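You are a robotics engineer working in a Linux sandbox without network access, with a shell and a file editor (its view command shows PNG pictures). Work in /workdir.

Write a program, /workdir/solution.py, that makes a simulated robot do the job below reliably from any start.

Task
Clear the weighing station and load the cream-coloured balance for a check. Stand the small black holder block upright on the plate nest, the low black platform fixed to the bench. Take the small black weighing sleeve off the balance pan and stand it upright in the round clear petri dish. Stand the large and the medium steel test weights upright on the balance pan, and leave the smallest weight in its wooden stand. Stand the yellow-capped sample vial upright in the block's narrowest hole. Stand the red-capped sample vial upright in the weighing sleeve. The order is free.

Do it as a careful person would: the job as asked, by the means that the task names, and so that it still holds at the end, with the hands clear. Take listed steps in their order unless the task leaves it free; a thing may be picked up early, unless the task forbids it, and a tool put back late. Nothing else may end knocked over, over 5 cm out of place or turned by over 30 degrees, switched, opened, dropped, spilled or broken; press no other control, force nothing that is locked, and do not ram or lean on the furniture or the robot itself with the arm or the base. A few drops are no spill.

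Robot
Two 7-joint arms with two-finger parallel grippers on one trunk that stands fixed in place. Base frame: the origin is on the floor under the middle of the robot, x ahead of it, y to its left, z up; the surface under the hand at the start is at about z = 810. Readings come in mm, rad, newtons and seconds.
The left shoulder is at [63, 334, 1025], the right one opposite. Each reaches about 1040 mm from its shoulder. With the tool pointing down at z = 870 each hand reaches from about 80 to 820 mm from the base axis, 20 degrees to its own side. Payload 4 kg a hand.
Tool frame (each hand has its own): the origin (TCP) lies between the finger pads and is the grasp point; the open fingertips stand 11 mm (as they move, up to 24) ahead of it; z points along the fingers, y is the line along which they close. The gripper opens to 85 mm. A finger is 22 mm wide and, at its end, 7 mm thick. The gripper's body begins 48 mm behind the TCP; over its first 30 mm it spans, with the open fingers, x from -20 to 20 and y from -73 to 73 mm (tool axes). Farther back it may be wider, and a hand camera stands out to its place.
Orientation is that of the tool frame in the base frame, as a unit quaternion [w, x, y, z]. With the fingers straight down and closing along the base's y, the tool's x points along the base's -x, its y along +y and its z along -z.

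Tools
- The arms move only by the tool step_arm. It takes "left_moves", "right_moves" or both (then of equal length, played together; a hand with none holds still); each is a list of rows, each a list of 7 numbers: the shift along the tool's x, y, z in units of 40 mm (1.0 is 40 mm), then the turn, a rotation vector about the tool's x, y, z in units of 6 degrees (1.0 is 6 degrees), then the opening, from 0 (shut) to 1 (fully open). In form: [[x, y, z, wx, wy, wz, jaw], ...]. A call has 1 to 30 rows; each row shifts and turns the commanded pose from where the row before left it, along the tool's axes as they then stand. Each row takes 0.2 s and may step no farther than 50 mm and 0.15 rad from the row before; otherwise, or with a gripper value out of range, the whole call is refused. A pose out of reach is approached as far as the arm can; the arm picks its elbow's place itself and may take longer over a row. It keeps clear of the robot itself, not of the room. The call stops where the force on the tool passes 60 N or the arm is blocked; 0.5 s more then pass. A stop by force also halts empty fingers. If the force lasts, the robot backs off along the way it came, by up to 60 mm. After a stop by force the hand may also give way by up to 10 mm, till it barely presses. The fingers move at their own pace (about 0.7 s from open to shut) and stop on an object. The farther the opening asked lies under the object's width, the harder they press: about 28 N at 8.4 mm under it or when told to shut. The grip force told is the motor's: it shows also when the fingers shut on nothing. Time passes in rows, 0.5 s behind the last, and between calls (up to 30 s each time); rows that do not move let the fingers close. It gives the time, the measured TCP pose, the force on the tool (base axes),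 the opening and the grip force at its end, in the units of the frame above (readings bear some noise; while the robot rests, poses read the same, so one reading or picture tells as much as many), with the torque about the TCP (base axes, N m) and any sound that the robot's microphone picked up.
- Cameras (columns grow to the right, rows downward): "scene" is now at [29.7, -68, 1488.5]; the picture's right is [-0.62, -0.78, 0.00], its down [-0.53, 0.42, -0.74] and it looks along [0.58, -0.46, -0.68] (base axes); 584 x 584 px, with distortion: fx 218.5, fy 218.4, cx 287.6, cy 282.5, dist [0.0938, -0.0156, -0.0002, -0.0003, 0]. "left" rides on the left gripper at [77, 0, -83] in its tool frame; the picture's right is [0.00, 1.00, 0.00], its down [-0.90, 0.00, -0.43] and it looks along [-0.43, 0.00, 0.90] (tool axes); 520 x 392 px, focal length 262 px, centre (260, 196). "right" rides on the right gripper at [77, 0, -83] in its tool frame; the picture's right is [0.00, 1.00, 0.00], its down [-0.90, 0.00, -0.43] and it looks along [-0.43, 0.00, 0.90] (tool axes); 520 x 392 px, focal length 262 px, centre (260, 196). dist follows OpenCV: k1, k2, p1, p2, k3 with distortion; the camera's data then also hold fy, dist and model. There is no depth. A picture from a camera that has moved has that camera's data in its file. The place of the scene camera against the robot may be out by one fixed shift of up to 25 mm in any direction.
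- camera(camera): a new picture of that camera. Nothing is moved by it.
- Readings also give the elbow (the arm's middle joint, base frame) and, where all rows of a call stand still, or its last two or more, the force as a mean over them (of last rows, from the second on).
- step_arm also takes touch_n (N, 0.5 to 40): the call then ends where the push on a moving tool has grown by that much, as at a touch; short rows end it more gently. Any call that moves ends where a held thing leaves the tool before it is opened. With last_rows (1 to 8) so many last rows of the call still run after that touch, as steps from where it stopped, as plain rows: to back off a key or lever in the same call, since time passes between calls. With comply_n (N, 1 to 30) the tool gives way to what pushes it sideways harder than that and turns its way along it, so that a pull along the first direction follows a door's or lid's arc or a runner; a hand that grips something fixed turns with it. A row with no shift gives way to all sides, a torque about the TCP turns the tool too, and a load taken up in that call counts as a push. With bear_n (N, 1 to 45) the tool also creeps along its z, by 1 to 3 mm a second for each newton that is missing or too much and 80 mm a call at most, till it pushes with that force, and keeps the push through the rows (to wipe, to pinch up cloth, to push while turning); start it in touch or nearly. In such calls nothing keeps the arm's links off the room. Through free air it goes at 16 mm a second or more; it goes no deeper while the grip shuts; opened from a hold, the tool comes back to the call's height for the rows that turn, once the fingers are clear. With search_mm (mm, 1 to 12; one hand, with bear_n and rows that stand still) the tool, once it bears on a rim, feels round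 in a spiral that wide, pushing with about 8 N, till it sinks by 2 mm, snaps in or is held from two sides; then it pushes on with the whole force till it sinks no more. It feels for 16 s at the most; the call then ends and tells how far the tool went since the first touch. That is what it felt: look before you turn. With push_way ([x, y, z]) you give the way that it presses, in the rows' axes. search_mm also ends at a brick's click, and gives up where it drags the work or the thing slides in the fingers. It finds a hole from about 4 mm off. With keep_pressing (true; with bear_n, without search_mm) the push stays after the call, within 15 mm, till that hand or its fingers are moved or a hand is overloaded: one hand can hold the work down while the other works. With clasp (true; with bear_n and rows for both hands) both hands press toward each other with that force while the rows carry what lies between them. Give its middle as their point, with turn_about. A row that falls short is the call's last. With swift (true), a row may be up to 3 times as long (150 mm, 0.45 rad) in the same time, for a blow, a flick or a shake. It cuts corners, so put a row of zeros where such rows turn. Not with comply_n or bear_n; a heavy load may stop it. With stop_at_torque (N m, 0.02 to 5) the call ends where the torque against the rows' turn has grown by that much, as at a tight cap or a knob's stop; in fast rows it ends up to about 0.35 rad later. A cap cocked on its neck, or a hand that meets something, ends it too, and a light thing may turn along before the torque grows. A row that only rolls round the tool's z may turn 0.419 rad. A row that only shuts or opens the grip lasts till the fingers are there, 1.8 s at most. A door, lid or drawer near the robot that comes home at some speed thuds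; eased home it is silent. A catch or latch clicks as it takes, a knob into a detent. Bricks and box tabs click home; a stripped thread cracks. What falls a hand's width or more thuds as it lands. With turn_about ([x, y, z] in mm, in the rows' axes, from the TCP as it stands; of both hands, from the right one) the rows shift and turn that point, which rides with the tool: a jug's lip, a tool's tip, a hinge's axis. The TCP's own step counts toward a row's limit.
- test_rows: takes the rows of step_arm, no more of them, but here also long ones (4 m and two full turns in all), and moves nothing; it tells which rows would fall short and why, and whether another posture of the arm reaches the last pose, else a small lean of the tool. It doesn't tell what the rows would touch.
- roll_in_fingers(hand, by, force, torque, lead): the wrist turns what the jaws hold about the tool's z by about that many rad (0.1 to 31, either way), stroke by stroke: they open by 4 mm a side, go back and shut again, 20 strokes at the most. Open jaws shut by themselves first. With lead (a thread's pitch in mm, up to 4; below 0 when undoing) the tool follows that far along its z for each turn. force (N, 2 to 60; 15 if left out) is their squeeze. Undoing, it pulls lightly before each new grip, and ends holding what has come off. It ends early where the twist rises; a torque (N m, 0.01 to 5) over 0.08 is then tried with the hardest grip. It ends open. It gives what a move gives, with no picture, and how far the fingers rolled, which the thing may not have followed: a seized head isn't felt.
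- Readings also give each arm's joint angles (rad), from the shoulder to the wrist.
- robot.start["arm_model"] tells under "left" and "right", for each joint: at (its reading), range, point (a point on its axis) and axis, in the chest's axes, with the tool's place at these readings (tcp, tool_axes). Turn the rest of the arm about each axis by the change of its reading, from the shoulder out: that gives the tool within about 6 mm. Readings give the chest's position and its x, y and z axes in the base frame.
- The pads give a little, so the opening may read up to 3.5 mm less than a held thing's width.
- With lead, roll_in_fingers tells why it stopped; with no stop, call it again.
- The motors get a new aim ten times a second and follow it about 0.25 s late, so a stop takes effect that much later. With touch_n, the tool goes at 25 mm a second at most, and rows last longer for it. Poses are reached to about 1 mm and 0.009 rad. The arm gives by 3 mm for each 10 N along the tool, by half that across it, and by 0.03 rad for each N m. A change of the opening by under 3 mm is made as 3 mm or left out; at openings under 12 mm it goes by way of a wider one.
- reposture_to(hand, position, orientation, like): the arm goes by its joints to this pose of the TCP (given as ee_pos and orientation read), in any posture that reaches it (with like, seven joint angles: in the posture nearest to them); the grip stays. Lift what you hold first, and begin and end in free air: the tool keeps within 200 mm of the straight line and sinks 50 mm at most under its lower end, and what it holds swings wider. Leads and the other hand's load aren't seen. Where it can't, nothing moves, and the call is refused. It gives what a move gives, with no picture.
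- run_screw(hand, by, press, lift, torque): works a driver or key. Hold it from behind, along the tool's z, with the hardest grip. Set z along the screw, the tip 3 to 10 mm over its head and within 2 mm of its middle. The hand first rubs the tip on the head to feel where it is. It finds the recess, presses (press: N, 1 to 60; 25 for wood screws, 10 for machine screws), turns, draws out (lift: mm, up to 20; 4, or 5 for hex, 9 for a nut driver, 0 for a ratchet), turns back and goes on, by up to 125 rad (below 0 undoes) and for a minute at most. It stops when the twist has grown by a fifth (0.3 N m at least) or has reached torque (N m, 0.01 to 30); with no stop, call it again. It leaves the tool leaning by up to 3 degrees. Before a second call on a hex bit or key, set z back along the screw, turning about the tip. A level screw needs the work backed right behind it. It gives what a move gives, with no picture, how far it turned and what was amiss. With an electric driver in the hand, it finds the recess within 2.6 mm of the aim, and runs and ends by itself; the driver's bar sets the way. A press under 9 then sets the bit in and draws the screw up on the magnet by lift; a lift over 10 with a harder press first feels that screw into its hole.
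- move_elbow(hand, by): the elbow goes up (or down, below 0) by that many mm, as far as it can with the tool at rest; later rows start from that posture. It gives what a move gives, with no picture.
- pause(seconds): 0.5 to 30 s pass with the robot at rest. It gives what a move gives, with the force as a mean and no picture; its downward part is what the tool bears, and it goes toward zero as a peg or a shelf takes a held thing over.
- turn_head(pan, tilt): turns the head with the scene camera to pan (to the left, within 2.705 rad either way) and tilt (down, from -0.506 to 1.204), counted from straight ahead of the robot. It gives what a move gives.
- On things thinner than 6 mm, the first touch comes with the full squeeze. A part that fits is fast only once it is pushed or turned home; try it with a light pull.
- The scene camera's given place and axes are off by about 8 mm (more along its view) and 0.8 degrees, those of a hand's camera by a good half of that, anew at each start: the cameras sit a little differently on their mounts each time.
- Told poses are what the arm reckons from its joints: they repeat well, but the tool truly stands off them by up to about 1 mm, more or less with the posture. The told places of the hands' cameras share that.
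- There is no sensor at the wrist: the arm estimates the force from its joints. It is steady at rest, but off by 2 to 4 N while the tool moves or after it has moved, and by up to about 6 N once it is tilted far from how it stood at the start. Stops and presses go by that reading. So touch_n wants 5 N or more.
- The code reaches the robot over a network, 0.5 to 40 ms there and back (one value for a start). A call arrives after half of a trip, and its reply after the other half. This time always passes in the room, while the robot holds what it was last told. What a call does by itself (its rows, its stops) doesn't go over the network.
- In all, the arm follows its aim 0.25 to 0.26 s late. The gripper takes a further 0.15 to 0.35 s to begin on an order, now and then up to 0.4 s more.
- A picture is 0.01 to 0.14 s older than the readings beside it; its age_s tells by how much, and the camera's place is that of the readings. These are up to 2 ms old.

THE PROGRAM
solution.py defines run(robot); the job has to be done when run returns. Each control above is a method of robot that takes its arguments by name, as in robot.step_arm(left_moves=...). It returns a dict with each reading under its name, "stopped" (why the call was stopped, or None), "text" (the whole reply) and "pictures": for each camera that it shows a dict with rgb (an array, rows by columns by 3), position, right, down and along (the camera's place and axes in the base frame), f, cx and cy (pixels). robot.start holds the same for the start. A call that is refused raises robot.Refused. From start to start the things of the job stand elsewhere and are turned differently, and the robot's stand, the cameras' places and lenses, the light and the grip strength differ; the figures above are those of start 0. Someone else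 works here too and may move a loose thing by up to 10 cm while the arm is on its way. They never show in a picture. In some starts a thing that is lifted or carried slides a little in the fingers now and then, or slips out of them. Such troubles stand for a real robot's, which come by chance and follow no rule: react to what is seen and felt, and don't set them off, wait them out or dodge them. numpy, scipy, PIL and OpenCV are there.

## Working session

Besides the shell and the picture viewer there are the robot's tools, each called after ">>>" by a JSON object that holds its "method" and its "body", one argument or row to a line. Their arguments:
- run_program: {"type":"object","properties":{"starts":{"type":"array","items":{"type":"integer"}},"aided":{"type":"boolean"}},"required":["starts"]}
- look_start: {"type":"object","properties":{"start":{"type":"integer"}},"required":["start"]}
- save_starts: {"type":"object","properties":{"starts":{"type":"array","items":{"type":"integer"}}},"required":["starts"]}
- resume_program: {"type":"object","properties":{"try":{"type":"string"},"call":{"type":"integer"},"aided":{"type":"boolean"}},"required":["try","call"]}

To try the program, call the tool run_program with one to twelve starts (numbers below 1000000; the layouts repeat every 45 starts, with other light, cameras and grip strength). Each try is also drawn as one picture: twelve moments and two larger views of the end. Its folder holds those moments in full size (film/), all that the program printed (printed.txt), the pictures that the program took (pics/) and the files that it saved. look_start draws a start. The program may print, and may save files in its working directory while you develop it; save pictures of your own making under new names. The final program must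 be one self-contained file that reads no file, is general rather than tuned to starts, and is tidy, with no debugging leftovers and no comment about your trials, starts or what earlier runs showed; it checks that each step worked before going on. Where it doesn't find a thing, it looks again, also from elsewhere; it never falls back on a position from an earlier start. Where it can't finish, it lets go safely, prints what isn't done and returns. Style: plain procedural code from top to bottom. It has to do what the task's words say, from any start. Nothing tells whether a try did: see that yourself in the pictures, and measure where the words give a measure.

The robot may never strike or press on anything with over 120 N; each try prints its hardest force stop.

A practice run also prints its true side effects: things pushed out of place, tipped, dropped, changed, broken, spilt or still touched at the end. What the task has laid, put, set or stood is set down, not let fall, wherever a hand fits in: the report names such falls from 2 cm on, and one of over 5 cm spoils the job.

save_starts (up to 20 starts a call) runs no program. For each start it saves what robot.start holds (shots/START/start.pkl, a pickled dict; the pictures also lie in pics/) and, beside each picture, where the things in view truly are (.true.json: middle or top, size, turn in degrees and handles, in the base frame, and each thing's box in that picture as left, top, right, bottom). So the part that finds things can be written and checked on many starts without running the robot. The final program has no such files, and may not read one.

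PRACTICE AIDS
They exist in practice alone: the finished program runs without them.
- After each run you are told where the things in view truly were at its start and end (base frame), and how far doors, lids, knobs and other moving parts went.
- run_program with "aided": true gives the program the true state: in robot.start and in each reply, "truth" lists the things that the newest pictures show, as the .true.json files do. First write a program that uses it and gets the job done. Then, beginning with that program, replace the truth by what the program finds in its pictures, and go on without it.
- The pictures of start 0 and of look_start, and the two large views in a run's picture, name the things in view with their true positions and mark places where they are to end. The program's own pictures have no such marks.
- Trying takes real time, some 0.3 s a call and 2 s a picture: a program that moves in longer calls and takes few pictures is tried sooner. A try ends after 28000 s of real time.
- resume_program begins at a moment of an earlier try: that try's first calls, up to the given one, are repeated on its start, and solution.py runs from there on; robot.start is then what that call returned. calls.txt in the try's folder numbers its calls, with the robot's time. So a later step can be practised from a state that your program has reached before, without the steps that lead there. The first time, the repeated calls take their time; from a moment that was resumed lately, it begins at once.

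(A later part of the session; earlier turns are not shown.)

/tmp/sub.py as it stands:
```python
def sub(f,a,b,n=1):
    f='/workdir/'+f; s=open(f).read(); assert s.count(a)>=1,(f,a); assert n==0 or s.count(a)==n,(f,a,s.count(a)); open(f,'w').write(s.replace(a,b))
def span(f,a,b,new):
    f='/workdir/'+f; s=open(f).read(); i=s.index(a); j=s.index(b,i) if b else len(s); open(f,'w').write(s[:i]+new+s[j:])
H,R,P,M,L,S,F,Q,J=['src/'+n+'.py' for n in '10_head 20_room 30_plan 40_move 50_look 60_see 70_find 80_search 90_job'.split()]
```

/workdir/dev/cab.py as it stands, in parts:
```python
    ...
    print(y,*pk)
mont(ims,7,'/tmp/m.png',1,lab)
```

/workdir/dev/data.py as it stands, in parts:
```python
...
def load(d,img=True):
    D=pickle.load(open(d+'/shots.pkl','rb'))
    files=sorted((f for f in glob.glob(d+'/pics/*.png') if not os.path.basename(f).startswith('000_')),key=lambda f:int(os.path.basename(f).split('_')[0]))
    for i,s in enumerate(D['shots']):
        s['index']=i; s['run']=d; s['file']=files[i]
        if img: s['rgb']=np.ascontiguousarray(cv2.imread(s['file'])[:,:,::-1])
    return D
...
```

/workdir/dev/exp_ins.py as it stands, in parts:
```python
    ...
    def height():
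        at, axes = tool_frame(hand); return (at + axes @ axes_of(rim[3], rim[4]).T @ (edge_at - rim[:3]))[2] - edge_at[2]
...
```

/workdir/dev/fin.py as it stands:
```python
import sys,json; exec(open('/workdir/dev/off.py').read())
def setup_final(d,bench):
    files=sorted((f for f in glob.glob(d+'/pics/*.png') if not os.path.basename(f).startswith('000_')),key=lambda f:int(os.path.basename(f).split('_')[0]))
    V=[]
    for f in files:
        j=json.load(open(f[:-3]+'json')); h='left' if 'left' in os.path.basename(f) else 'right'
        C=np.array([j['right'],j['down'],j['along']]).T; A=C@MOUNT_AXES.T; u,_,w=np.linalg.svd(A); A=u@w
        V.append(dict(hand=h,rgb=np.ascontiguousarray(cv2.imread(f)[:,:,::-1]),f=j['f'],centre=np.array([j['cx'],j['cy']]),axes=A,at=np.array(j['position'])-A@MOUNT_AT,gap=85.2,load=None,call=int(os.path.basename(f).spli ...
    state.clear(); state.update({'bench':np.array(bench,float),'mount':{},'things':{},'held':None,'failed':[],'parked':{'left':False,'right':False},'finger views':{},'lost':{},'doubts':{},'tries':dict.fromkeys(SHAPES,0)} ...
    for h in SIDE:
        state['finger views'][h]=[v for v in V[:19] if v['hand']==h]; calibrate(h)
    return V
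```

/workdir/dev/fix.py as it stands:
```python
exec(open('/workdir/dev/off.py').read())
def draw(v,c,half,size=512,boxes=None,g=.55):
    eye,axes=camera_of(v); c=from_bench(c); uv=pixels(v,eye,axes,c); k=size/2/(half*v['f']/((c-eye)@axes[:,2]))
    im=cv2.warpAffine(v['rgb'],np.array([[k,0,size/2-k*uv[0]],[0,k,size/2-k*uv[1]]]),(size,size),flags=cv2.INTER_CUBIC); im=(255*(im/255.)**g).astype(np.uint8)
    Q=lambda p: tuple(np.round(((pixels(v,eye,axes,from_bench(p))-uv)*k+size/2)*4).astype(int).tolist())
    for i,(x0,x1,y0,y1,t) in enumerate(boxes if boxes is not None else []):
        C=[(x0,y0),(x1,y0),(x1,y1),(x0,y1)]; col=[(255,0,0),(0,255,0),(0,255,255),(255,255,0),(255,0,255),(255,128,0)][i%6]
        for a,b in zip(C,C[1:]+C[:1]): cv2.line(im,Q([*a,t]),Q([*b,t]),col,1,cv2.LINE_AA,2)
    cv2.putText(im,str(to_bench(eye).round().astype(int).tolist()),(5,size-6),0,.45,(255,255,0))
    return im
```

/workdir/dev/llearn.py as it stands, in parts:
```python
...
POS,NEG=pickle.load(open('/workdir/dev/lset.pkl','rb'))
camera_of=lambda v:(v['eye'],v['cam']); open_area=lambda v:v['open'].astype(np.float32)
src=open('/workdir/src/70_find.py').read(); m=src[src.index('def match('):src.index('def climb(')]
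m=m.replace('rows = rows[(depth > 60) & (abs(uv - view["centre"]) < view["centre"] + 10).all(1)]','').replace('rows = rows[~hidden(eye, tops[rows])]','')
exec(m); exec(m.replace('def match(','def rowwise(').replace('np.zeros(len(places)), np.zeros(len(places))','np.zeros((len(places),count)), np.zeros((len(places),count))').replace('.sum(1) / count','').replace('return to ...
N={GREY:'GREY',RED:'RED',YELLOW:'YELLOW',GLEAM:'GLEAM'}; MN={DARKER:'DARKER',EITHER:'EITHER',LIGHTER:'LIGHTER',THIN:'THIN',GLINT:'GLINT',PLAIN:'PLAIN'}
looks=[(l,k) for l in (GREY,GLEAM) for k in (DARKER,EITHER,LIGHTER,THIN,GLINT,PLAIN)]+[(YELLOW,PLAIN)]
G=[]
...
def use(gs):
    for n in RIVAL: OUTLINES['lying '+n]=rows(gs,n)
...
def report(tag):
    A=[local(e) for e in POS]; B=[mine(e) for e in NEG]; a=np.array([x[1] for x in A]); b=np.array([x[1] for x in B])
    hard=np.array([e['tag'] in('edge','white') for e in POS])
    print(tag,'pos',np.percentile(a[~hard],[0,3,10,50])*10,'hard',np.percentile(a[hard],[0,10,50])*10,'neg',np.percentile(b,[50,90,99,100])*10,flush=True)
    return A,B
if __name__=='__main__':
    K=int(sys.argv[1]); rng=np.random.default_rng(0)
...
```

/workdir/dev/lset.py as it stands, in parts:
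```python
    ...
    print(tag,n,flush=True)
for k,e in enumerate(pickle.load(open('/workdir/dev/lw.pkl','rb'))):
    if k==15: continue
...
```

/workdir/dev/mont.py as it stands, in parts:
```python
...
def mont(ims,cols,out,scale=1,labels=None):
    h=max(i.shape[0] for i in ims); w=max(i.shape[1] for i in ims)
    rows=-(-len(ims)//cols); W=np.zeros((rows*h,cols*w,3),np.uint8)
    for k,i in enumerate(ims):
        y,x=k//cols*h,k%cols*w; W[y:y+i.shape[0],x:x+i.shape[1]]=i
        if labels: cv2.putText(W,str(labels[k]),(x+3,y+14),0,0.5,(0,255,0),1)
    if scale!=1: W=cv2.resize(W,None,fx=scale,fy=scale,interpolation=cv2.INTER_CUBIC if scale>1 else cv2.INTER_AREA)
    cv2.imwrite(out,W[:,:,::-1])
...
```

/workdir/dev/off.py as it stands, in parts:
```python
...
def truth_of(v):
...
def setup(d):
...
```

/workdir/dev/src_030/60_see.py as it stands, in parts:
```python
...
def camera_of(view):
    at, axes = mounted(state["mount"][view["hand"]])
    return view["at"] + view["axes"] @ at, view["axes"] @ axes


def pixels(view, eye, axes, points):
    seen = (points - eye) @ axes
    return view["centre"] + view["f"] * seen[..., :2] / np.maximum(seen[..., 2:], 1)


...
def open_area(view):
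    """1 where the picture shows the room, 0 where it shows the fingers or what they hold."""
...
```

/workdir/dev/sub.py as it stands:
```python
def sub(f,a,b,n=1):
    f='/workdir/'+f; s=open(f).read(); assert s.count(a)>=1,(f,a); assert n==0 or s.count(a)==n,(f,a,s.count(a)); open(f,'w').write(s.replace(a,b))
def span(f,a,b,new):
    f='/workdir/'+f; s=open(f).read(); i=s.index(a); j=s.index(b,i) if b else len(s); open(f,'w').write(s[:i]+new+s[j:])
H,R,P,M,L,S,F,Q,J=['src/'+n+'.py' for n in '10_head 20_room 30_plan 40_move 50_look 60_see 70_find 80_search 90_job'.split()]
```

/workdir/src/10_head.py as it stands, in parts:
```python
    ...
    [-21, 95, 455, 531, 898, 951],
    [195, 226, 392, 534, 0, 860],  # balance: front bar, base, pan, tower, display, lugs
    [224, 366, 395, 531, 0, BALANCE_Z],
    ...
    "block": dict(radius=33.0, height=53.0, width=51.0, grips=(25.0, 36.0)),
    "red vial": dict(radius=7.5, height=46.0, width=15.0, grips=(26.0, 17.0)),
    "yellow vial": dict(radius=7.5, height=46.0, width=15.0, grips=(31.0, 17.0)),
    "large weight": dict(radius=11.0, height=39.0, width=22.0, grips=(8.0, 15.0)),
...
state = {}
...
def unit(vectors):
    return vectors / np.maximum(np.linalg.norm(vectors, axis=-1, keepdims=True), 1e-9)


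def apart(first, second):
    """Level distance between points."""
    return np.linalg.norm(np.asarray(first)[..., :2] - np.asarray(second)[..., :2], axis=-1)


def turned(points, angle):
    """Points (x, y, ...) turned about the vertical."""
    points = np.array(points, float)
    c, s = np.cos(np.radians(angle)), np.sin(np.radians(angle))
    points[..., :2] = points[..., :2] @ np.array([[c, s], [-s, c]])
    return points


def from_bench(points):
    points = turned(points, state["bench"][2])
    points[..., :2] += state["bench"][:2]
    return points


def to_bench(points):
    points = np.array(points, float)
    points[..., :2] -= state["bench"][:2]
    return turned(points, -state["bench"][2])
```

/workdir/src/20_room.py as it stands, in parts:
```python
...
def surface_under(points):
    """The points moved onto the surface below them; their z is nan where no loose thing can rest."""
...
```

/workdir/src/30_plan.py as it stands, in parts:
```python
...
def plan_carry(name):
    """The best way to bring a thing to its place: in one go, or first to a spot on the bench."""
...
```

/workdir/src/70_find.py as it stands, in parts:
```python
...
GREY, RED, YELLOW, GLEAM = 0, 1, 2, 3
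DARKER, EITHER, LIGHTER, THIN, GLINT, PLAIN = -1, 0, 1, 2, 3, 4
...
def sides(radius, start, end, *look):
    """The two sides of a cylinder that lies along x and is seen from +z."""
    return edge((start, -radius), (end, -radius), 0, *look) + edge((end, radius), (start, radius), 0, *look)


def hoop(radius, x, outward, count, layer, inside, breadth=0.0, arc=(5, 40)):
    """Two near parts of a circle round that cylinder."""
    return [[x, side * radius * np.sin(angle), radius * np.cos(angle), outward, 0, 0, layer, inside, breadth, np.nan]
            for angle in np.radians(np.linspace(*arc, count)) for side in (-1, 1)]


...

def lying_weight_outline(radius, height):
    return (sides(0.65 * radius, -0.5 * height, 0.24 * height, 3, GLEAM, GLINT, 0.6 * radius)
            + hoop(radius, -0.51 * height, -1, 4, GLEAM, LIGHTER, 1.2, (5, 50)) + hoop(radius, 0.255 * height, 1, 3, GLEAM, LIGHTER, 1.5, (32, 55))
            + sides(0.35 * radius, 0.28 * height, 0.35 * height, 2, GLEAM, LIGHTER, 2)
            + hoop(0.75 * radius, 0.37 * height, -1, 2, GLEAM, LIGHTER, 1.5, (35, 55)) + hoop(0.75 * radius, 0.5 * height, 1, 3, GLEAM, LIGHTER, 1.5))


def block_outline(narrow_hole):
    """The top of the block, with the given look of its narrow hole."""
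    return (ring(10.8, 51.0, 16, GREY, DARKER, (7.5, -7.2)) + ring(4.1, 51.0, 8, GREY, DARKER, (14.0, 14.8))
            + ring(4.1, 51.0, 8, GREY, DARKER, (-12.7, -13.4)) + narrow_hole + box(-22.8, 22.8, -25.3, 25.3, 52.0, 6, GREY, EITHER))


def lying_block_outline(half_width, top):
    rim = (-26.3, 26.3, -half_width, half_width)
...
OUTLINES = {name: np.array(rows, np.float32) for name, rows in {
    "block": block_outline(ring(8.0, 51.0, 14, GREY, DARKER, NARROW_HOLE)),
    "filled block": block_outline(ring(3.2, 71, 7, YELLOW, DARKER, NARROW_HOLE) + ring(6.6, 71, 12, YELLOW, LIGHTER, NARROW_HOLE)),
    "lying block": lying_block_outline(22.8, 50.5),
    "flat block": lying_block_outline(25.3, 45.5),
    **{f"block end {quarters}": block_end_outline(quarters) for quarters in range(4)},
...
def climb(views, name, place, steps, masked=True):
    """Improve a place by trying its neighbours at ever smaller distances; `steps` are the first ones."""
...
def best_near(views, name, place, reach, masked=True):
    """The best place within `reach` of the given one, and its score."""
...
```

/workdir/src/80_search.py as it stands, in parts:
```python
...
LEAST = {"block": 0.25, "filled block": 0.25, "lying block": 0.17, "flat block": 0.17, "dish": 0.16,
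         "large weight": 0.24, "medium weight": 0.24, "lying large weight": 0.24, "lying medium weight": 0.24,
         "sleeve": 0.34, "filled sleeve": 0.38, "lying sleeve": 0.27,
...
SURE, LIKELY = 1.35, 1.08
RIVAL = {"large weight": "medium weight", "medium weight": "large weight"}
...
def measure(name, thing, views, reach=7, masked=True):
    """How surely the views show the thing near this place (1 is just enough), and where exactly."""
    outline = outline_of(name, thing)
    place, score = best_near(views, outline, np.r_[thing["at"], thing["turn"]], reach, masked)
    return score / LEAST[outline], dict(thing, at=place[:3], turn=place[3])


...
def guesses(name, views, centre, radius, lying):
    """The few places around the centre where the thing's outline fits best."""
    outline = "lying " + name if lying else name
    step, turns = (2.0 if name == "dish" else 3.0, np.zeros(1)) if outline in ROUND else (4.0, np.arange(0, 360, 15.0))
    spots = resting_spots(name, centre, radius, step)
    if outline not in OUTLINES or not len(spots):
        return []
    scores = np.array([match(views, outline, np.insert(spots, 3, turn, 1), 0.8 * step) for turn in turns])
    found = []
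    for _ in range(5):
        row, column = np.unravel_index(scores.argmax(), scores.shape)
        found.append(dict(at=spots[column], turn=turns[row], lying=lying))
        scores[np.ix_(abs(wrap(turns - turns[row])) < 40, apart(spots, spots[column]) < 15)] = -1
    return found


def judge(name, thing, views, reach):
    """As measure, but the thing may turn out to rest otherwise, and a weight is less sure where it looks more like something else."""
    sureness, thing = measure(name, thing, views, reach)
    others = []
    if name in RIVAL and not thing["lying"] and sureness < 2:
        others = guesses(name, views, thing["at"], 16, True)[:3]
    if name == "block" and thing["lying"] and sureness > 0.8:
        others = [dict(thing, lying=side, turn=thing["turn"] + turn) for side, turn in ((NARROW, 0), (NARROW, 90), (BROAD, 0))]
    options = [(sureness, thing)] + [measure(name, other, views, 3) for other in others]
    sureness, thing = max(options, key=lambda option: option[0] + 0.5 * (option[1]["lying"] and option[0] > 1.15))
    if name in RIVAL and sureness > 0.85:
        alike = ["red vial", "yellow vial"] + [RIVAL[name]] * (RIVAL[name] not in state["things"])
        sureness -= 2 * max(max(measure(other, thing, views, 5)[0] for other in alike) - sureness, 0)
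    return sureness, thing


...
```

```bash
cd /workdir && cat > dev/lscenes.py <<'E'
exec(open('/workdir/dev/fin.py').read())
def aim(v):
    e,a=camera_of(v); r=a@unit(np.array([0,-.1,1])); return e+r*(830-e[2])/r[2]
def files_of(d): return sorted((f for f in glob.glob(d+'/pics/*.png') if not os.path.basename(f).startswith('000_')),key=lambda f:int(os.path.basename(f).split('_')[0]))
def pack(v,f):
    e,a=camera_of(v); return dict(file=f,f=v['f'],centre=v['centre'],eye=e,cam=a,bits=np.packbits(open_area(v).astype(np.uint8)))
out=[]
def scan(d,V,lo,hi,true):
    i=lo; F=files_of(d); n=len(out)
    while i<hi-1:
        p,q=aim(V[i]),aim(V[i+1])
        if apart(p,q)>55 or V[i]['gap']<84 or V[i+1]['gap']<84 or np.linalg.norm(camera_of(V[i])[0]-p)>340: i+=1; continue
        out.append(dict(tag=d[-9:],i=i,at=(p+q)/2,bench=state['bench'],true=true(V[i])+true(V[i+1]),views=[pack(V[k],F[k]) for k in (i,i+1)])); i+=2
    print(d,len(out)-n,end='; ',flush=True)
d='runs/042_start45028'; scan(d,setup_final(d,[822,-190,45]),41,203,lambda v:[[313,123]])
d='runs/042_start45035'; scan(d,setup_final(d,[751,-261,45]),51,185,lambda v:[[594,234]])
for d in ['runs/033_start8788','runs/038_start4329']+sorted(glob.glob('runs/039*')+glob.glob('runs/04[01]*')):
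    V=setup(d); scan(d,V,19,min(len(V),240),lambda v:[t['centre'] for t in v['truth'] if 'gram' in t['name'] and t.get('tilt',0)>30])
pickle.dump(out,open('/workdir/dev/lscenes.pkl','wb')); print(len(out))
E
python3 dev/lscenes.py
```

```text
runs/042_start45028 75; runs/042_start45035 61; runs/033_start8788 89; runs/038_start4329 53; runs/039_start100 7; runs/039_start107 8; runs/039_start116 8; runs/039_start117 6; runs/039_start119 15; runs/039_start129 6; runs/039_start131 7; runs/039_start132 6; runs/039_start4329 13; runs/039_start92 11; runs/040_start20025 9; runs/040_start20026 7; runs/040_start20028 7; runs/040_start20029 9; runs/040_start20030 44; runs/040_start20031 7; runs/040_start20032 11; runs/040_start20033 8; runs/040_start20036 12; runs/040_start20037 6; runs/041_start20038 6; runs/041_start20039 7; runs/041_start20040 6; runs/041_start20041 9; runs/041_start20043 6; runs/041_start20044 9; runs/041_start20045 15; runs/041_start20046 41; runs/041_start20047 6; runs/041_start20048 7; 597
```

```bash
cd /workdir && cat > dev/llearn2.py <<'E'
s=open('/workdir/dev/llearn.py').read(); exec(s[:s.index("if __name__")])
SC=pickle.load(open('/workdir/dev/lscenes.pkl','rb'))
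exec(src[src.index('def match('):src.index('def climb(')].replace('def match(','def match_full('))
_crop=match
def match(views,name,places,spread=0.0,masked=True): return (match_full if 'file' in views[0] else _crop)(views,name,places,spread,masked)
def feat(views,n,pl,spread=0.1): return rowwise(views,'all '+n,np.array(pl,float).reshape(-1,4),spread).reshape(-1,len(G),4).mean(2).astype(np.float32)
def load_scene(c):
    state.update(bench=c['bench'],things={})
    return [dict(v,rgb=np.ascontiguousarray(cv2.imread(v['file'])[:,:,::-1]),open=np.unpackbits(v['bits']).reshape(392,520)) for v in c['views']]
def scene_negs(c,n):
    W=load_scene(c); Gs=[t for t in guesses(n,W,c['at'],110,True) if all(apart(t['at'],p)>28 for p in c['true'])][:3]
    out=[]
    for t in Gs:
        p=np.r_[t['at'],t['turn']]; q,s=best_near(W,'lying '+n,p,3); out.append((s,q,match(W,'lying '+n,p[None],3.2)[0],p))
    return W,out
def jitter(rng,p): return p+[*rng.uniform(-1.7,1.7,2),0,rng.uniform(-6,6)]
if __name__=='__main__':
    K,seed,its=map(int,sys.argv[1:4]); rng=np.random.default_rng(seed); w=np.array([e['w'] for e in POS]); w/=w.sum()
    A,B=report('old'); XN=[feat(e['views'],e['n'],x[0]) for e,x in zip(NEG,B)]; CN=[]
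    sel=[G.index(g) for g in pickle.load(open('/tmp/sel16.pkl','rb'))][:K]; use([G[i] for i in sel])
    for it in range(its):
        A,B=report('it%d'%it); F,C=[],[]
        XP=np.vstack([feat(e['views'],e['n'],x[0]) for e,x in zip(POS,A)]); XN+=[feat(e['views'],e['n'],x[0]) for e,x in zip(NEG,B) if x[1]>np.percentile([b[1] for b in B],60)]
        CP=np.vstack([feat(e['views'],e['n'],jitter(rng,x[0]),3.2) for e,x in zip(POS,A)])
        for e,x in zip(POS,A):
            if rng.random()<.3: XN.append(feat(e['views'],e['n'],best_near(e['views'],'lying '+e['n'],x[0]+[0,0,0,rng.choice([180,180,40,-40,90])],4)[0]))
        for k in rng.permutation(len(SC))[:75]:
            n=list(RIVAL)[int(rng.random()<.65)]; W,N_=scene_negs(SC[k],n)
            for s_,q,c_,p in N_: XN.append(feat(W,n,q)); CN.append(feat(W,n,p,3.2)); F.append(s_); C.append(c_)
        print('   scenes fine',np.percentile(F,[50,90,99,100])*10,'coarse neg',np.percentile(C,[50,90,99,100])*10,'coarse pos',np.percentile(CP[:,sel].mean(1),[0,3,10,50])*10,flush=True)
        X,Y=np.vstack(XN),np.vstack(CN); T=0.025
        def loss(p,q,T): return T*np.log((w[:,None]*np.exp(-p/T)).sum(0))+T*np.log(np.exp(q/T).mean(0))
        def best(rest):
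            k=len(rest)+1; f=lambda M:(M[:,rest].sum(1,keepdims=True)+M)/k
            L=loss(f(XP),f(X),T)+0.7*loss(f(CP),f(Y),0.04); return int(L.argmin()),L.min()
        while len(sel)<K: sel.append(best(sel)[0])
        for j in rng.permutation(K)[:K if it<2 else K//2]: sel[j],L=best(sel[:j]+sel[j+1:])
        use([G[i] for i in sel]); pickle.dump([G[i] for i in sel],open('/tmp/s2_%d_%d.pkl'%(seed,it),'wb'))
    report('end')
    for g in sorted(G[i] for i in sel): print(g)
E
(python3 dev/llearn2.py 16 1 7 > /tmp/l1.txt 2>&1 &); (python3 dev/llearn2.py 18 2 7 > /tmp/l2.txt 2>&1 &); sleep 570; cat /tmp/l1.txt /tmp/l2.txt
```

```text
old pos [2.34 2.96 3.44 4.17] hard [2.33 2.62 3.03] neg [2.24 2.68 3.06 3.16]
it0 pos [4.44 4.6  5.02 5.46] hard [4.38 4.54 4.8 ] neg [2.58 3.22 3.52 3.86]
   scenes fine [2.42 3.18 3.71 3.89] coarse neg [2.24 2.6  2.9  3.07] coarse pos [0.07 0.72 1.78 2.83]
it1 pos [4.12 4.58 4.79 5.26] hard [4.11 4.16 4.63] neg [2.76 3.22 3.57 3.72]
   scenes fine [2.66 3.23 3.82 3.95] coarse neg [2.5  2.91 3.12 3.27] coarse pos [2.18 2.8  3.01 3.8 ]
it2 pos [3.64 4.32 4.54 4.93] hard [3.64 3.93 4.25] neg [2.5  2.9  3.12 3.5 ]
   scenes fine [2.3  2.8  3.34 3.45] coarse neg [2.21 2.61 2.89 2.92] coarse pos [2.19 2.47 2.78 3.47]
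it3 pos [3.57 4.26 4.49 4.83] hard [3.8  3.96 4.29] neg [2.35 2.76 2.98 3.1 ]
old pos [2.34 2.96 3.44 4.17] hard [2.33 2.62 3.03] neg [2.24 2.68 3.06 3.16]
it0 pos [4.44 4.6  5.02 5.46] hard [4.38 4.54 4.8 ] neg [2.58 3.22 3.52 3.86]
   scenes fine [2.48 3.16 3.94 4.43] coarse neg [2.23 2.59 2.8  2.81] coarse pos [0.34 0.94 1.77 2.95]
it1 pos [3.84 4.29 4.55 5.2 ] hard [3.88 4.05 4.56] neg [2.81 3.16 3.46 3.61]
   scenes fine [2.54 3.05 3.37 3.6 ] coarse neg [2.45 3.07 3.27 3.38] coarse pos [2.48 2.72 3.08 3.76]
it2 pos [3.74 4.32 4.53 4.96] hard [3.74 4.17 4.36] neg [2.38 2.85 3.1  3.2 ]
   scenes fine [2.27 2.8  3.22 3.25] coarse neg [2.08 2.48 2.67 2.7 ] coarse pos [1.75 2.12 2.54 3.25]
it3 pos [3.91 4.31 4.52 4.97] hard [3.84 4.18 4.47] neg [2.44 2.88 3.24 3.52]
```

```bash
cd /workdir && cat > /tmp/t2.py <<'E'
exec(open('/workdir/dev/fin.py').read()); s=open('/workdir/dev/fix.py').read(); exec(s[s.index('def draw'):])
V=setup_final('runs/042_start45035',[751,-261,45])
B=[(195,226,392,534,860),(198,221,400,526,838)]
mont([draw(V[i],[215,463,845],85,boxes=B,g=.45) for i in (53,54,55,56,83,120)],3,'/tmp/m.png',1)
E
python3 /tmp/t2.py; sleep 240; cat /tmp/l1.txt /tmp/l2.txt | grep -v "^old\|it[012]"
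```

```text
   scenes fine [2.42 3.18 3.71 3.89] coarse neg [2.24 2.6  2.9  3.07] coarse pos [0.07 0.72 1.78 2.83]
   scenes fine [2.66 3.23 3.82 3.95] coarse neg [2.5  2.91 3.12 3.27] coarse pos [2.18 2.8  3.01 3.8 ]
   scenes fine [2.3  2.8  3.34 3.45] coarse neg [2.21 2.61 2.89 2.92] coarse pos [2.19 2.47 2.78 3.47]
it3 pos [3.57 4.26 4.49 4.83] hard [3.8  3.96 4.29] neg [2.35 2.76 2.98 3.1 ]
   scenes fine [2.35 2.87 3.31 3.52] coarse neg [2.02 2.46 2.87 3.21] coarse pos [2.08 2.23 2.45 3.33]
it4 pos [3.93 4.52 4.76 5.2 ] hard [4.01 4.17 4.59] neg [2.49 3.01 3.3  3.46]
   scenes fine [2.4  2.96 3.32 3.55] coarse neg [2.2  2.77 2.91 3.07] coarse pos [1.82 2.47 2.65 3.59]
it5 pos [3.68 4.18 4.42 4.83] hard [3.71 3.85 4.19] neg [2.3  2.71 2.96 3.14]
   scenes fine [2.48 3.16 3.94 4.43] coarse neg [2.23 2.59 2.8  2.81] coarse pos [0.34 0.94 1.77 2.95]
   scenes fine [2.54 3.05 3.37 3.6 ] coarse neg [2.45 3.07 3.27 3.38] coarse pos [2.48 2.72 3.08 3.76]
   scenes fine [2.27 2.8  3.22 3.25] coarse neg [2.08 2.48 2.67 2.7 ] coarse pos [1.75 2.12 2.54 3.25]
it3 pos [3.91 4.31 4.52 4.97] hard [3.84 4.18 4.47] neg [2.44 2.88 3.24 3.52]
   scenes fine [2.31 2.85 3.47 3.97] coarse neg [2.09 2.46 2.74 2.94] coarse pos [1.99 2.37 2.59 3.29]
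it4 pos [3.91 4.55 4.78 5.19] hard [3.91 4.1  4.48] neg [2.52 3.02 3.22 3.36]
   scenes fine [2.43 2.9  3.33 3.39] coarse neg [2.27 2.75 2.87 3.  ] coarse pos [2.16 2.33 2.69 3.74]
it5 pos [4.11 4.56 4.7  5.08] hard [3.99 4.24 4.54] neg [2.51 3.05 3.28 3.37]
```

View /tmp/m.png

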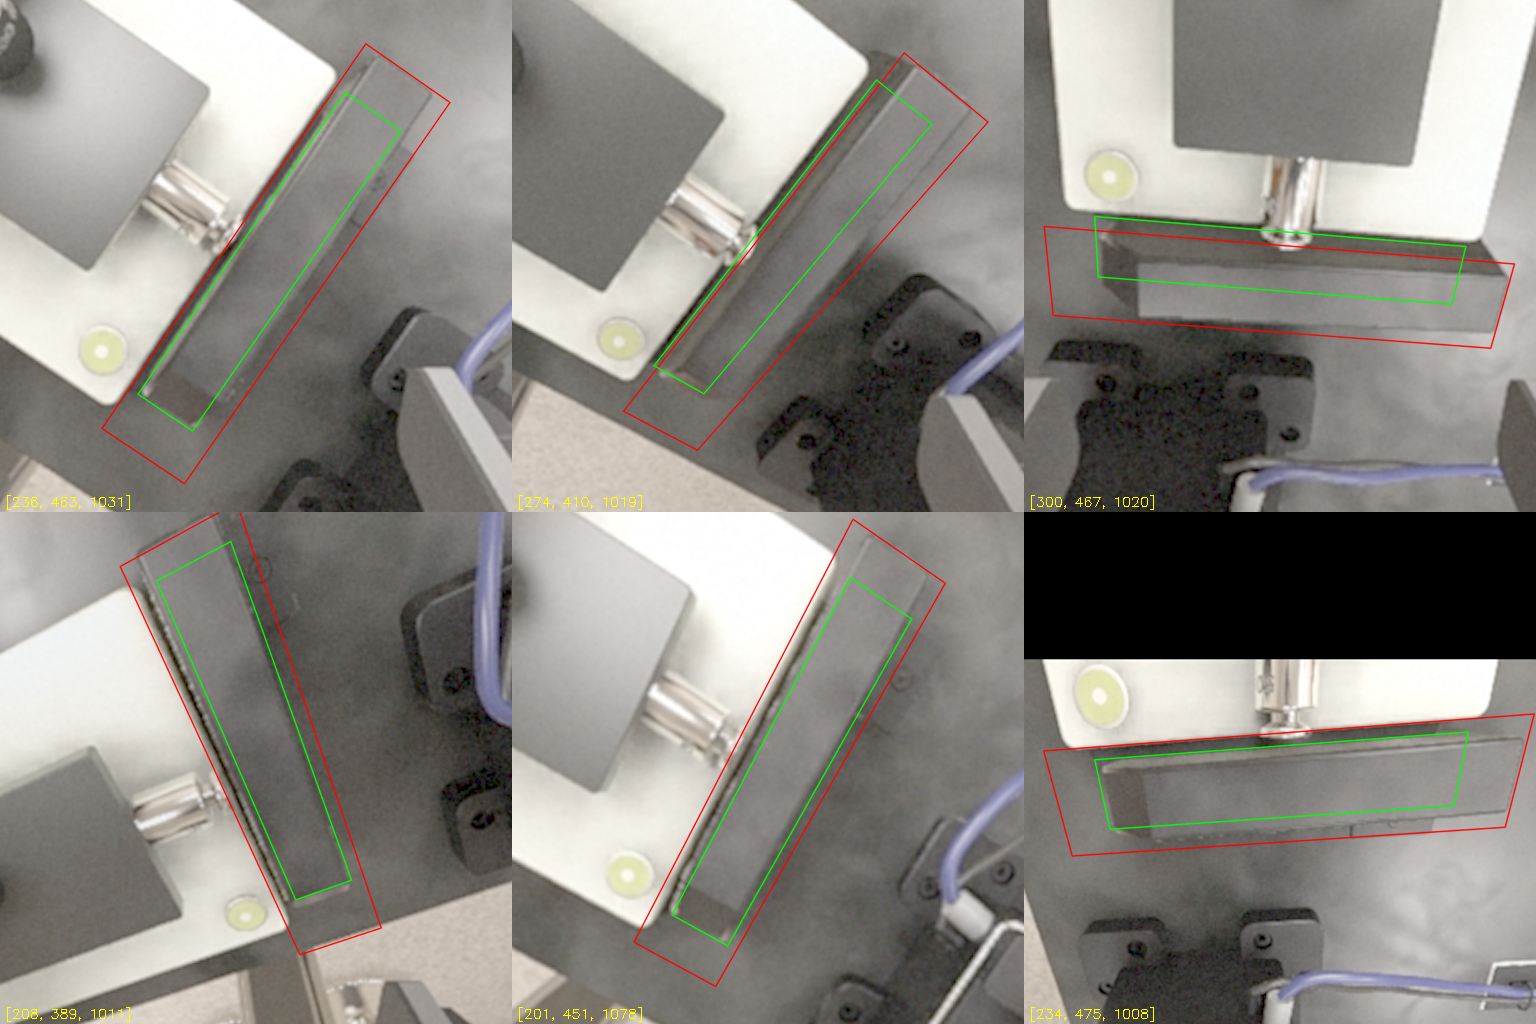

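```bash
cd /workdir && sed -i 's/\[195, 226, 392, 534, 0, 860\]/[197, 222, 392, 530, 0, 860]/' src/10_head.py && cat > /tmp/t3.py <<'E'
exec(open('/workdir/dev/fin.py').read())
V=setup_final('runs/042_start45035',[751,-261,45])
state['things']={'large weight':dict(at=np.array([652,282,868.]),turn=0,lying=False),'medium weight':dict(at=np.array([594.5,234.5,846.]),turn=225,lying=True)}
t=time.time(); p=plan_carry('medium weight'); print(time.time()-t,p)
# all round the pan
for b in ([751,-261,45],[396,-716,0],[346,-716,0],[822,-190,45]):
  state['bench']=np.array(b,float); line=''
  for x,y,a in ((240,463,180),(240,463,90),(240,420,30),(295,412,0),(295,412,90),(295,514,0),(295,514,90),(295,514,45),(349,463,90),(349,415,40),(349,515,140)):
    state['things']={'medium weight':dict(at=from_bench([x,y,846.]),turn=a+b[2],lying=True)}
    p=plan_carry('medium weight'); line+=' %.1f'%p['cost']
  print(b,line,flush=True)
E
python3 /tmp/t3.py; tail -n 22 /tmp/l1.txt /tmp/l2.txt
```

```text
7.291694402694702 {'headings': array([405]), 'width': 18.0, 'gap': 27.0, 'tilt': 22, 'hold': array([-0.81,  0.  , 30.81]), 'slant': 0, 'turn': 180, 'place_tilt': -68, 'place_hold': array([16.47,  0.  , 28.09]), 'lying': False, 'cost': np.float64(11.279922440027335), 'risk': inf, 'hand': 'left', 'pick': array([586.87, 226.87, 874.87,  45.  ,  22.  ]), 'place': array([ 406.39,  -85.71,  835.79, -128.12,  -68.  ]), 'target': array([418.66, -70.08, 810.  ]), 'final': False}
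[751, -261, 45]  10.5 14.0 9.7 15.4 14.8 11.9 5.8 15.3 inf 15.7 17.1
[396, -716, 0]  14.3 13.4 13.6 11.4 11.5 13.0 12.5 15.0 inf 15.4 15.0
[346, -716, 0]  14.3 13.7 13.7 11.7 11.5 12.2 11.6 15.6 inf 15.1 15.4
[822, -190, 45]  9.7 13.9 9.4 19.9 14.5 11.8 5.2 14.6 inf 20.1 18.6
==> /tmp/l1.txt <==
old pos [2.34 2.96 3.44 4.17] hard [2.33 2.62 3.03] neg [2.24 2.68 3.06 3.16]
it0 pos [4.44 4.6  5.02 5.46] hard [4.38 4.54 4.8 ] neg [2.58 3.22 3.52 3.86]
   scenes fine [2.42 3.18 3.71 3.89] coarse neg [2.24 2.6  2.9  3.07] coarse pos [0.07 0.72 1.78 2.83]
it1 pos [4.12 4.58 4.79 5.26] hard [4.11 4.16 4.63] neg [2.76 3.22 3.57 3.72]
   scenes fine [2.66 3.23 3.82 3.95] coarse neg [2.5  2.91 3.12 3.27] coarse pos [2.18 2.8  3.01 3.8 ]
it2 pos [3.64 4.32 4.54 4.93] hard [3.64 3.93 4.25] neg [2.5  2.9  3.12 3.5 ]
   scenes fine [2.3  2.8  3.34 3.45] coarse neg [2.21 2.61 2.89 2.92] coarse pos [2.19 2.47 2.78 3.47]
it3 pos [3.57 4.26 4.49 4.83] hard [3.8  3.96 4.29] neg [2.35 2.76 2.98 3.1 ]
   scenes fine [2.35 2.87 3.31 3.52] coarse neg [2.02 2.46 2.87 3.21] coarse pos [2.08 2.23 2.45 3.33]
it4 pos [3.93 4.52 4.76 5.2 ] hard [4.01 4.17 4.59] neg [2.49 3.01 3.3  3.46]
   scenes fine [2.4  2.96 3.32 3.55] coarse neg [2.2  2.77 2.91 3.07] coarse pos [1.82 2.47 2.65 3.59]
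it5 pos [3.68 4.18 4.42 4.83] hard [3.71 3.85 4.19] neg [2.3  2.71 2.96 3.14]
   scenes fine [2.18 2.7  3.15 3.39] coarse neg [1.91 2.16 2.33 2.51] coarse pos [1.77 2.12 2.4  3.05]
it6 pos [3.58 4.18 4.45 4.84] hard [3.72 3.93 4.15] neg [2.24 2.71 3.   3.08]

==> /tmp/l2.txt <==
old pos [2.34 2.96 3.44 4.17] hard [2.33 2.62 3.03] neg [2.24 2.68 3.06 3.16]
it0 pos [4.44 4.6  5.02 5.46] hard [4.38 4.54 4.8 ] neg [2.58 3.22 3.52 3.86]
   scenes fine [2.48 3.16 3.94 4.43] coarse neg [2.23 2.59 2.8  2.81] coarse pos [0.34 0.94 1.77 2.95]
it1 pos [3.84 4.29 4.55 5.2 ] hard [3.88 4.05 4.56] neg [2.81 3.16 3.46 3.61]
   scenes fine [2.54 3.05 3.37 3.6 ] coarse neg [2.45 3.07 3.27 3.38] coarse pos [2.48 2.72 3.08 3.76]
it2 pos [3.74 4.32 4.53 4.96] hard [3.74 4.17 4.36] neg [2.38 2.85 3.1  3.2 ]
   scenes fine [2.27 2.8  3.22 3.25] coarse neg [2.08 2.48 2.67 2.7 ] coarse pos [1.75 2.12 2.54 3.25]
it3 pos [3.91 4.31 4.52 4.97] hard [3.84 4.18 4.47] neg [2.44 2.88 3.24 3.52]
   scenes fine [2.31 2.85 3.47 3.97] coarse neg [2.09 2.46 2.74 2.94] coarse pos [1.99 2.37 2.59 3.29]
it4 pos [3.91 4.55 4.78 5.19] hard [3.91 4.1  4.48] neg [2.52 3.02 3.22 3.36]
   scenes fine [2.43 2.9  3.33 3.39] coarse neg [2.27 2.75 2.87 3.  ] coarse pos [2.16 2.33 2.69 3.74]
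it5 pos [4.11 4.56 4.7  5.08] hard [3.99 4.24 4.54] neg [2.51 3.05 3.28 3.37]
   scenes fine [2.36 2.97 3.35 3.4 ] coarse neg [2.24 2.69 2.92 3.04] coarse pos [1.79 2.41 2.71 3.55]
it6 pos [3.83 4.31 4.52 4.88] hard [3.74 4.12 4.39] neg [2.33 2.83 3.07 3.19]
```

```bash
cd /workdir && sleep 100; tail -n 18 /tmp/l1.txt; tail -n 20 /tmp/l2.txt; cat > dev/leval.py <<'E'
s=open('/workdir/dev/llearn2.py').read(); exec(s[:s.index("if __name__")])
OLD={n:OUTLINES['lying '+n].copy() for n in RIVAL}
eps={(e['d'][-9:],tuple(np.round(e['p'][:2]))):e for e in pickle.load(open('/workdir/dev/lw.pkl','rb'))}
C=[]
for c in SC:
    if c['true'] and apart(c['true'][0],c['at'])<120:
        t=c['true'][0]; n={'tart45028':'large weight','tart45035':'medium weight'}.get(c['tag']) or ('large weight' if t[2]>820 else 'medium weight')
        z=846. if c['tag']=='tart45035' else 810.
        if all((abs(pixels(v,v['eye'],v['cam'],np.r_[t[:2],z])-v['centre'])<v['centre']-20).all() for v in c['views']): C.append((c,n,np.r_[t[:2],z]))
print(len(C))
for f in sys.argv[1:]:
    if f=='old': OUTLINES.update({'lying '+n:o for n,o in OLD.items()})
    else: use(pickle.load(open(f,'rb')))
    line=[]
    for c,n,t in C:
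        W=load_scene(c); Gs=guesses(n,W,c['at'],150,True); R=[(i,best_near(W,'lying '+n,np.r_[g['at'],g['turn']],3)) for i,g in enumerate(Gs) if apart(g['at'],t)<10]
        if R: i,(p,s_)=max(R,key=lambda r:r[1][1]); line.append('%d:%.0f/%.0f'%(i,s_*100,apart(p,t)))
        else: line.append('MISS')
    print(f,' '.join(line),flush=True)
E
(python3 dev/leval.py old /tmp/s2_1_6.pkl > /tmp/e1.txt &); python3 dev/leval.py /tmp/s2_2_4.pkl /tmp/s2_2_6.pkl; sleep 5; cat /tmp/e1.txt
```

```text
   scenes fine [2.2  2.72 3.13 3.43] coarse neg [2.04 2.37 2.7  2.78] coarse pos [2.06 2.43 2.6  3.33]
end pos [3.68 4.29 4.47 4.92] hard [3.67 3.88 4.19] neg [2.27 2.76 3.04 3.23]
hoop(0.8 * radius, 0.26 * height, 1, 2, GREY, LIGHTER, 1.8, (32, 55))
hoop(0.8 * radius, 0.38 * height, 1, 2, GREY, DARKER, 1.8, (6, 22))
hoop(0.8 * radius, 0.38 * height, 1, 2, GREY, THIN, 1.8, (6, 22))
hoop(0.8 * radius, 0.42 * height, 1, 2, GLEAM, THIN, 1.8, (6, 22))
hoop(0.8 * radius, 0.46 * height, 1, 2, GLEAM, GLINT, 0, (6, 22))
hoop(0.8 * radius, 0.5 * height, 1, 2, GREY, GLINT, 0, (6, 22))
hoop(1 * radius, -0.46 * height, 1, 2, GREY, DARKER, 3.5, (6, 22))
hoop(1 * radius, -0.5 * height, 1, 2, GREY, EITHER, 0, (32, 55))
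hoop(1 * radius, -0.54 * height, 1, 2, GLEAM, EITHER, 1.8, (6, 22))
sides(0.15 * radius, -0.5 * height, 0.2 * height, 2, GLEAM, THIN, 1.8)
sides(0.2 * radius, 0.26 * height, 0.36 * height, 2, GREY, GLINT, 1.8)
sides(0.3 * radius, 0.55 * height, 0.65 * height, 2, GREY, PLAIN, 3.5)
sides(0.65 * radius, -0.5 * height, 0.2 * height, 2, GREY, GLINT, 1.8)
sides(0.85 * radius, -0.5 * height, 0.2 * height, 2, GREY, THIN, 1.8)
sides(0.9 * radius, 0.26 * height, 0.36 * height, 2, GREY, DARKER, 3.5)
sides(1.15 * radius, -0.5 * height, 0.2 * height, 2, GREY, THIN, 3.5)
   scenes fine [2.29 2.83 3.2  3.37] coarse neg [2.18 2.66 2.91 3.09] coarse pos [2.07 2.43 2.66 3.5 ]
end pos [3.72 3.98 4.2  4.6 ] hard [3.61 3.9  4.13] neg [2.22 2.63 2.84 2.92]
hoop(0.45 * radius, 0.36 * height, 1, 2, GLEAM, THIN, 1.8, (32, 55))
hoop(0.8 * radius, 0.26 * height, 1, 2, GREY, GLINT, 1.8, (32, 55))
hoop(0.8 * radius, 0.38 * height, 1, 2, GLEAM, THIN, 1.8, (6, 22))
hoop(0.8 * radius, 0.38 * height, 1, 2, GREY, DARKER, 1.8, (6, 22))
hoop(0.8 * radius, 0.42 * height, 1, 2, GREY, THIN, 1.8, (6, 22))
hoop(0.8 * radius, 0.5 * height, 1, 2, GREY, LIGHTER, 1.8, (6, 22))
hoop(1 * radius, -0.2 * height, 1, 2, GREY, PLAIN, 3.5, (6, 22))
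hoop(1 * radius, -0.46 * height, 1, 2, GREY, DARKER, 3.5, (6, 22))
hoop(1 * radius, -0.5 * height, 1, 2, GLEAM, DARKER, 1.8, (6, 22))
hoop(1 * radius, -0.5 * height, 1, 2, GREY, EITHER, 0, (32, 55))
hoop(1 * radius, -0.54 * height, 1, 2, GLEAM, EITHER, 0, (6, 22))
sides(0.15 * radius, -0.5 * height, 0.2 * height, 2, GREY, EITHER, 0)
sides(0.2 * radius, 0.26 * height, 0.36 * height, 2, GREY, GLINT, 1.8)
sides(0.4 * radius, -0.5 * height, 0.2 * height, 2, GLEAM, THIN, 3.5)
sides(0.5 * radius, -0.7 * height, -0.55 * height, 2, GREY, PLAIN, 1.8)
sides(0.85 * radius, -0.5 * height, 0.2 * height, 2, GREY, THIN, 1.8)
sides(1.0 * radius, -0.5 * height, 0.2 * height, 2, GREY, THIN, 1.8)
sides(1.15 * radius, -0.5 * height, 0.2 * height, 2, GREY, THIN, 3.5)Traceback (most recent call last):
Traceback (most recent call last):
  File "/workdir/dev/leval.py", line 1, in <module>
    s=open('/workdir/dev/llearn2.py').read(); exec(s[:s.index("if __name__")])
                                              ~~~~^^^^^^^^^^^^^^^^^^^^^^^^^^^^
  File "<string>", line 1
    s=open('/workdir/dev/llearn.py').read(); exec(s[:s.index("
                                                             ^
SyntaxError: unterminated string literal (detected at line 1)
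  File "/workdir/dev/leval.py", line 1, in <module>
    s=open('/workdir/dev/llearn2.py').read(); exec(s[:s.index("if __name__")])
                                              ~~~~^^^^^^^^^^^^^^^^^^^^^^^^^^^^
  File "<string>", line 1
    s=open('/workdir/dev/llearn.py').read(); exec(s[:s.index("
                                                             ^
SyntaxError: unterminated string literal (detected at line 1)
```

```bash
cd /workdir && sed -i '1s/s.index(/s.rindex(/' dev/leval.py; cp /tmp/s2_*.pkl /tmp/sel16.pkl dev/; (python3 dev/leval.py old /tmp/s2_1_6.pkl > /tmp/e1.txt &); python3 dev/leval.py /tmp/s2_2_4.pkl /tmp/s2_2_6.pkl; sleep 5; cat /tmp/e1.txt
```

```text
37
/tmp/s2_2_4.pkl 0:45/1 4:42/1 1:46/2 1:49/2 2:43/1 0:44/5 0:34/6 0:44/0 0:44/1 0:41/2 0:46/1 MISS 0:45/1 0:47/1 0:43/1 0:45/1 1:44/1 0:44/0 2:47/1 0:48/1 0:45/0 3:44/8 1:33/5 0:47/1 4:48/1 0:44/1 0:54/0 1:48/1 3:51/1 0:51/0 0:50/0 0:49/1 0:55/1 0:48/1 0:52/0 0:47/1 0:49/1
/tmp/s2_2_6.pkl 0:42/1 1:41/1 2:41/1 0:45/2 1:39/1 0:42/4 0:32/4 0:41/1 0:40/1 0:37/2 0:42/1 2:30/5 0:43/1 0:43/2 0:40/0 0:41/1 0:40/0 1:37/1 1:45/1 0:45/1 0:39/1 0:38/1 1:33/3 0:45/1 3:43/2 0:43/1 0:51/0 2:44/1 3:46/1 0:46/0 0:46/0 1:44/1 0:50/1 0:46/1 0:49/0 0:45/1 0:47/1
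37
old 0:32/3 0:21/8 4:37/1 0:31/2 1:24/6 0:30/7 3:21/8 4:22/7 3:28/3 1:25/6 1:33/2 4:19/6 2:32/3 0:31/2 0:33/2 0:29/1 0:29/4 0:29/9 0:33/2 1:34/1 1:29/8 1:28/8 MISS 0:34/3 0:32/2 MISS 0:51/0 MISS 1:41/0 0:40/2 0:40/2 0:42/1 0:45/0 0:41/0 1:41/1 0:40/1 0:39/2
/tmp/s2_1_6.pkl 0:43/2 2:41/1 0:27/10 0:44/3 3:38/1 0:43/5 0:33/4 1:39/1 0:41/1 0:37/2 0:40/1 0:40/1 0:43/1 2:45/2 0:40/1 2:44/1 2:39/1 0:39/3 0:46/2 0:48/1 0:39/1 0:39/2 3:34/1 1:44/1 2:36/5 0:46/1 0:50/0 0:43/2 MISS 0:50/1 0:49/1 MISS 0:55/1 0:51/1 0:52/1 0:48/1 0:49/1
```

```bash
cd /workdir && python3 - <<'E'
exec(open('dev/sub.py').read())
span(F,'def lying_weight_outline','def block_outline','''def lying_weight_outline(radius, height):
    """Streaks along the polished body, and the edges of its foot, shoulder, neck and knob; in shares of radius and height."""
    body, neck, behind, crown, flank = (-0.5, 0.2), (0.26, 0.36), (-0.7, -0.55), (6, 22), (32, 55)
    along = [(0.15, body, GREY, EITHER, 0), (0.4, body, GLEAM, THIN, 3.5), (0.85, body, GREY, THIN, 1.8), (1, body, GREY, THIN, 1.8),
             (1.15, body, GREY, THIN, 3.5), (0.2, neck, GREY, GLINT, 1.8), (0.5, behind, GREY, PLAIN, 1.8)]
    across = [(1, -0.54, GLEAM, EITHER, 0, crown), (1, -0.5, GLEAM, DARKER, 1.8, crown), (1, -0.5, GREY, EITHER, 0, flank),
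              (1, -0.46, GREY, DARKER, 3.5, crown), (1, -0.2, GREY, PLAIN, 3.5, crown), (0.8, 0.26, GREY, GLINT, 1.8, flank),
              (0.45, 0.36, GLEAM, THIN, 1.8, flank), (0.8, 0.38, GLEAM, THIN, 1.8, crown), (0.8, 0.38, GREY, DARKER, 1.8, crown),
              (0.8, 0.42, GREY, THIN, 1.8, crown), (0.8, 0.5, GREY, LIGHTER, 1.8, crown)]
    return ([row for share, (start, end), *look in along for row in sides(share * radius, start * height, end * height, 2, *look)]
            + [row for share, x, *look in across for row in hoop(share * radius, x * height, 1, 2, *look)])


''')
sub(Q,'"lying large weight": 0.24, "lying medium weight": 0.24','"lying large weight": 0.255, "lying medium weight": 0.255')
sub(Q,'for _ in range(5):\n        row, column','for _ in range(10 if lying else 5):\n        row, column')
E
cat > dev/lstand.py <<'E'
exec(open('/workdir/dev/fin.py').read())
# standing weights: score as standing and as lying, in close pairs
R=[]
for d in sys.argv[1:]:
    V=setup(d); line=''
    for i in range(19,len(V)-1):
        W=V[i:i+2]
        if min(v['gap'] for v in W)<84: continue
        for n in RIVAL:
            p=truth_of(W[0]).get(n); q=truth_of(W[1]).get(n)
            if p is None or q is None or p[4]>10 or apart(p,q)>2: continue
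            if any(np.linalg.norm(camera_of(v)[0]-p[:3])>300 or (abs(pixels(v,*camera_of(v),p[:3])-v['centre'])>[120,100]).any() for v in W): continue
            at=surface_under(p[None])[0]
            if not np.isfinite(at[2]): continue
            s,t=measure(n,dict(at=at,turn=0,lying=False),W,3); l=max([measure(n,g,W,3)[0] for g in guesses(n,W,at,16,True)[:4]],default=0)
            R.append((s,l)); line+=' %s%.1f/%.2f'%(n[0],s,l) if l>1.0 else ''
        V[i].pop('layers',None)
    print(d[-9:],line,flush=True) if line else None
R=np.array(R); print(len(R),np.percentile(R[:,0],[0,5,50]),np.percentile(R[:,1],[50,90,99,100]))
E
(python3 dev/lstand.py runs/039* runs/040_start2002* > /tmp/e1.txt &); python3 dev/lstand.py runs/040_start2003* runs/041*; sleep 10; cat /tmp/e1.txt
```

```text
tart20030  l1.8/1.13 l2.3/1.21
tart20031  m1.9/1.06
tart20032  l2.2/1.09
tart20033  m2.0/1.08 m2.3/1.01
tart20037  m2.4/1.04
tart20040  l1.5/1.07 m2.3/1.06
tart20043  l2.1/1.04
tart20044  l2.3/1.20 m2.4/1.27
tart20045  m2.5/1.10
tart20046  m1.9/1.03 m1.9/1.00 m1.6/1.04 m1.8/1.01 m1.7/1.14
tart20047  m2.0/1.13
tart20048  m2.2/1.01
93 [1.39 1.6  1.94] [0.92 1.07 1.21 1.27]
_start107  m2.3/1.05
_start117  m1.7/1.15 m1.9/1.14 m1.9/1.06 m1.8/1.21
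_start119  m2.0/1.22
_start129  l2.1/1.00 m2.2/1.08 m2.1/1.13 l2.2/1.01
_start132  m1.6/1.16 m2.0/1.21 m2.2/1.09 m2.2/1.12
9_start92  m2.6/1.25 m2.4/1.03 m1.7/1.13
tart20025  m1.7/1.02
tart20026  l1.8/1.01 m1.6/1.13
tart20028  m2.0/1.03 m1.8/1.10
tart20029  m2.0/1.01
81 [1.27 1.51 2.  ] [0.9  1.13 1.23 1.25]
```

```bash
cd /workdir && python3 - <<'E'
exec(open('dev/sub.py').read())
sub(Q,'others = guesses(name, views, thing["at"], 16, True)[:3]','others = guesses(name, views, thing["at"], 16, True)[:5]')
sub(Q,'option[0] > 1.15))','option[0] > SURE))')
E
cat > /tmp/t4.py <<'E'
s=open('/workdir/dev/llearn.py').read(); exec(s[:s.rindex("if __name__")])
state['things']={}; R=[]
for e in POS:
    n,W=e['n'],e['views']; s,t=measure(n,dict(at=e['p'],turn=e['turn'],lying=True),W,7)
    st=max(measure(n,dict(at=e['p']+turned([x,0,0],e['turn']),turn=0,lying=False),W,7)[0] for x in (-10,0,10))
    R.append((s,st,measure(RIVAL[n],t,W,5)[0],max(measure(v,t,W,5)[0] for v in('red vial','yellow vial'))))
R=np.array(R)
for k,nm in enumerate(('lying','as standing','as rival','as vial')): print(nm,np.percentile(R[:,k],[0,5,50,95,100]),np.percentile(R[:,0]-R[:,k],[0,2,10]))
print(R[R[:,0]<1.5])
E
python3 /tmp/t4.py &
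cat > /tmp/t5.py <<'E'
s=open('/workdir/dev/llearn2.py').read(); exec(s[:s.rindex("if __name__")])
rng=np.random.default_rng(5); F=[]
for k in rng.permutation(len(SC))[:230]:
    n=list(RIVAL)[int(rng.random()<.65)]; W,N_=scene_negs(SC[k],n)
    if N_:
        s_,q,_,_=max(N_,key=lambda x:x[0]); F.append(s_/.255)
        if s_/.255>1.17: print(SC[k]['tag'],SC[k]['i'],n[0],'%.2f'%(s_/.255),to_bench(q[:3]).round(),'dist %.0f'%np.linalg.norm(W[0]['eye']-q[:3]),flush=True)
print(np.percentile(F,[10,50,90,99]))
E
timeout 560 python3 /tmp/t5.py
```

```text
lying [1.45 1.55 1.78 2.01 2.21] [0. 0. 0.]
as standing [0.73 0.82 1.09 1.41 1.71] [0.01 0.21 0.43]
as rival [0.82 0.95 1.22 1.49 1.58] [0.14 0.15 0.27]
as vial [0.19 0.34 0.58 0.74 0.85] [0.84 0.91 1.01]
[[1.46 1.09 0.82 0.42]
 [1.46 0.99 1.31 0.43]
 [1.45 0.89 1.32 0.54]]
tart20043 19 m 1.37 [-147.   33.  810.] dist 175
_start119 35 m 1.23 [ 13. 221. 810.] dist 227
tart20031 21 m 1.27 [  4. 211. 810.] dist 208
_start107 21 m 1.30 [ -6. 186. 810.] dist 201
tart20037 48 m 1.18 [ 28. -12. 839.] dist 227
tart45035 127 m 1.33 [316. 441. 868.] dist 186
start8788 57 m 1.19 [ 49. 248. 810.] dist 276
tart45028 193 m 1.19 [319. 441. 868.] dist 172
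tart45028 181 m 1.41 [240. 511. 846.] dist 210
tart20030 27 m 1.19 [ 35. 236. 810.] dist 256
tart20045 19 m 1.42 [ 91. 320. 810.] dist 233
start4329 161 l 1.72 [ 65. 285. 810.] dist 246
start8788 37 m 1.32 [ 63. 258. 810.] dist 246
tart20044 54 m 1.18 [ -6.  -3. 839.] dist 230
[0.71 0.92 1.11 1.4 ]
```

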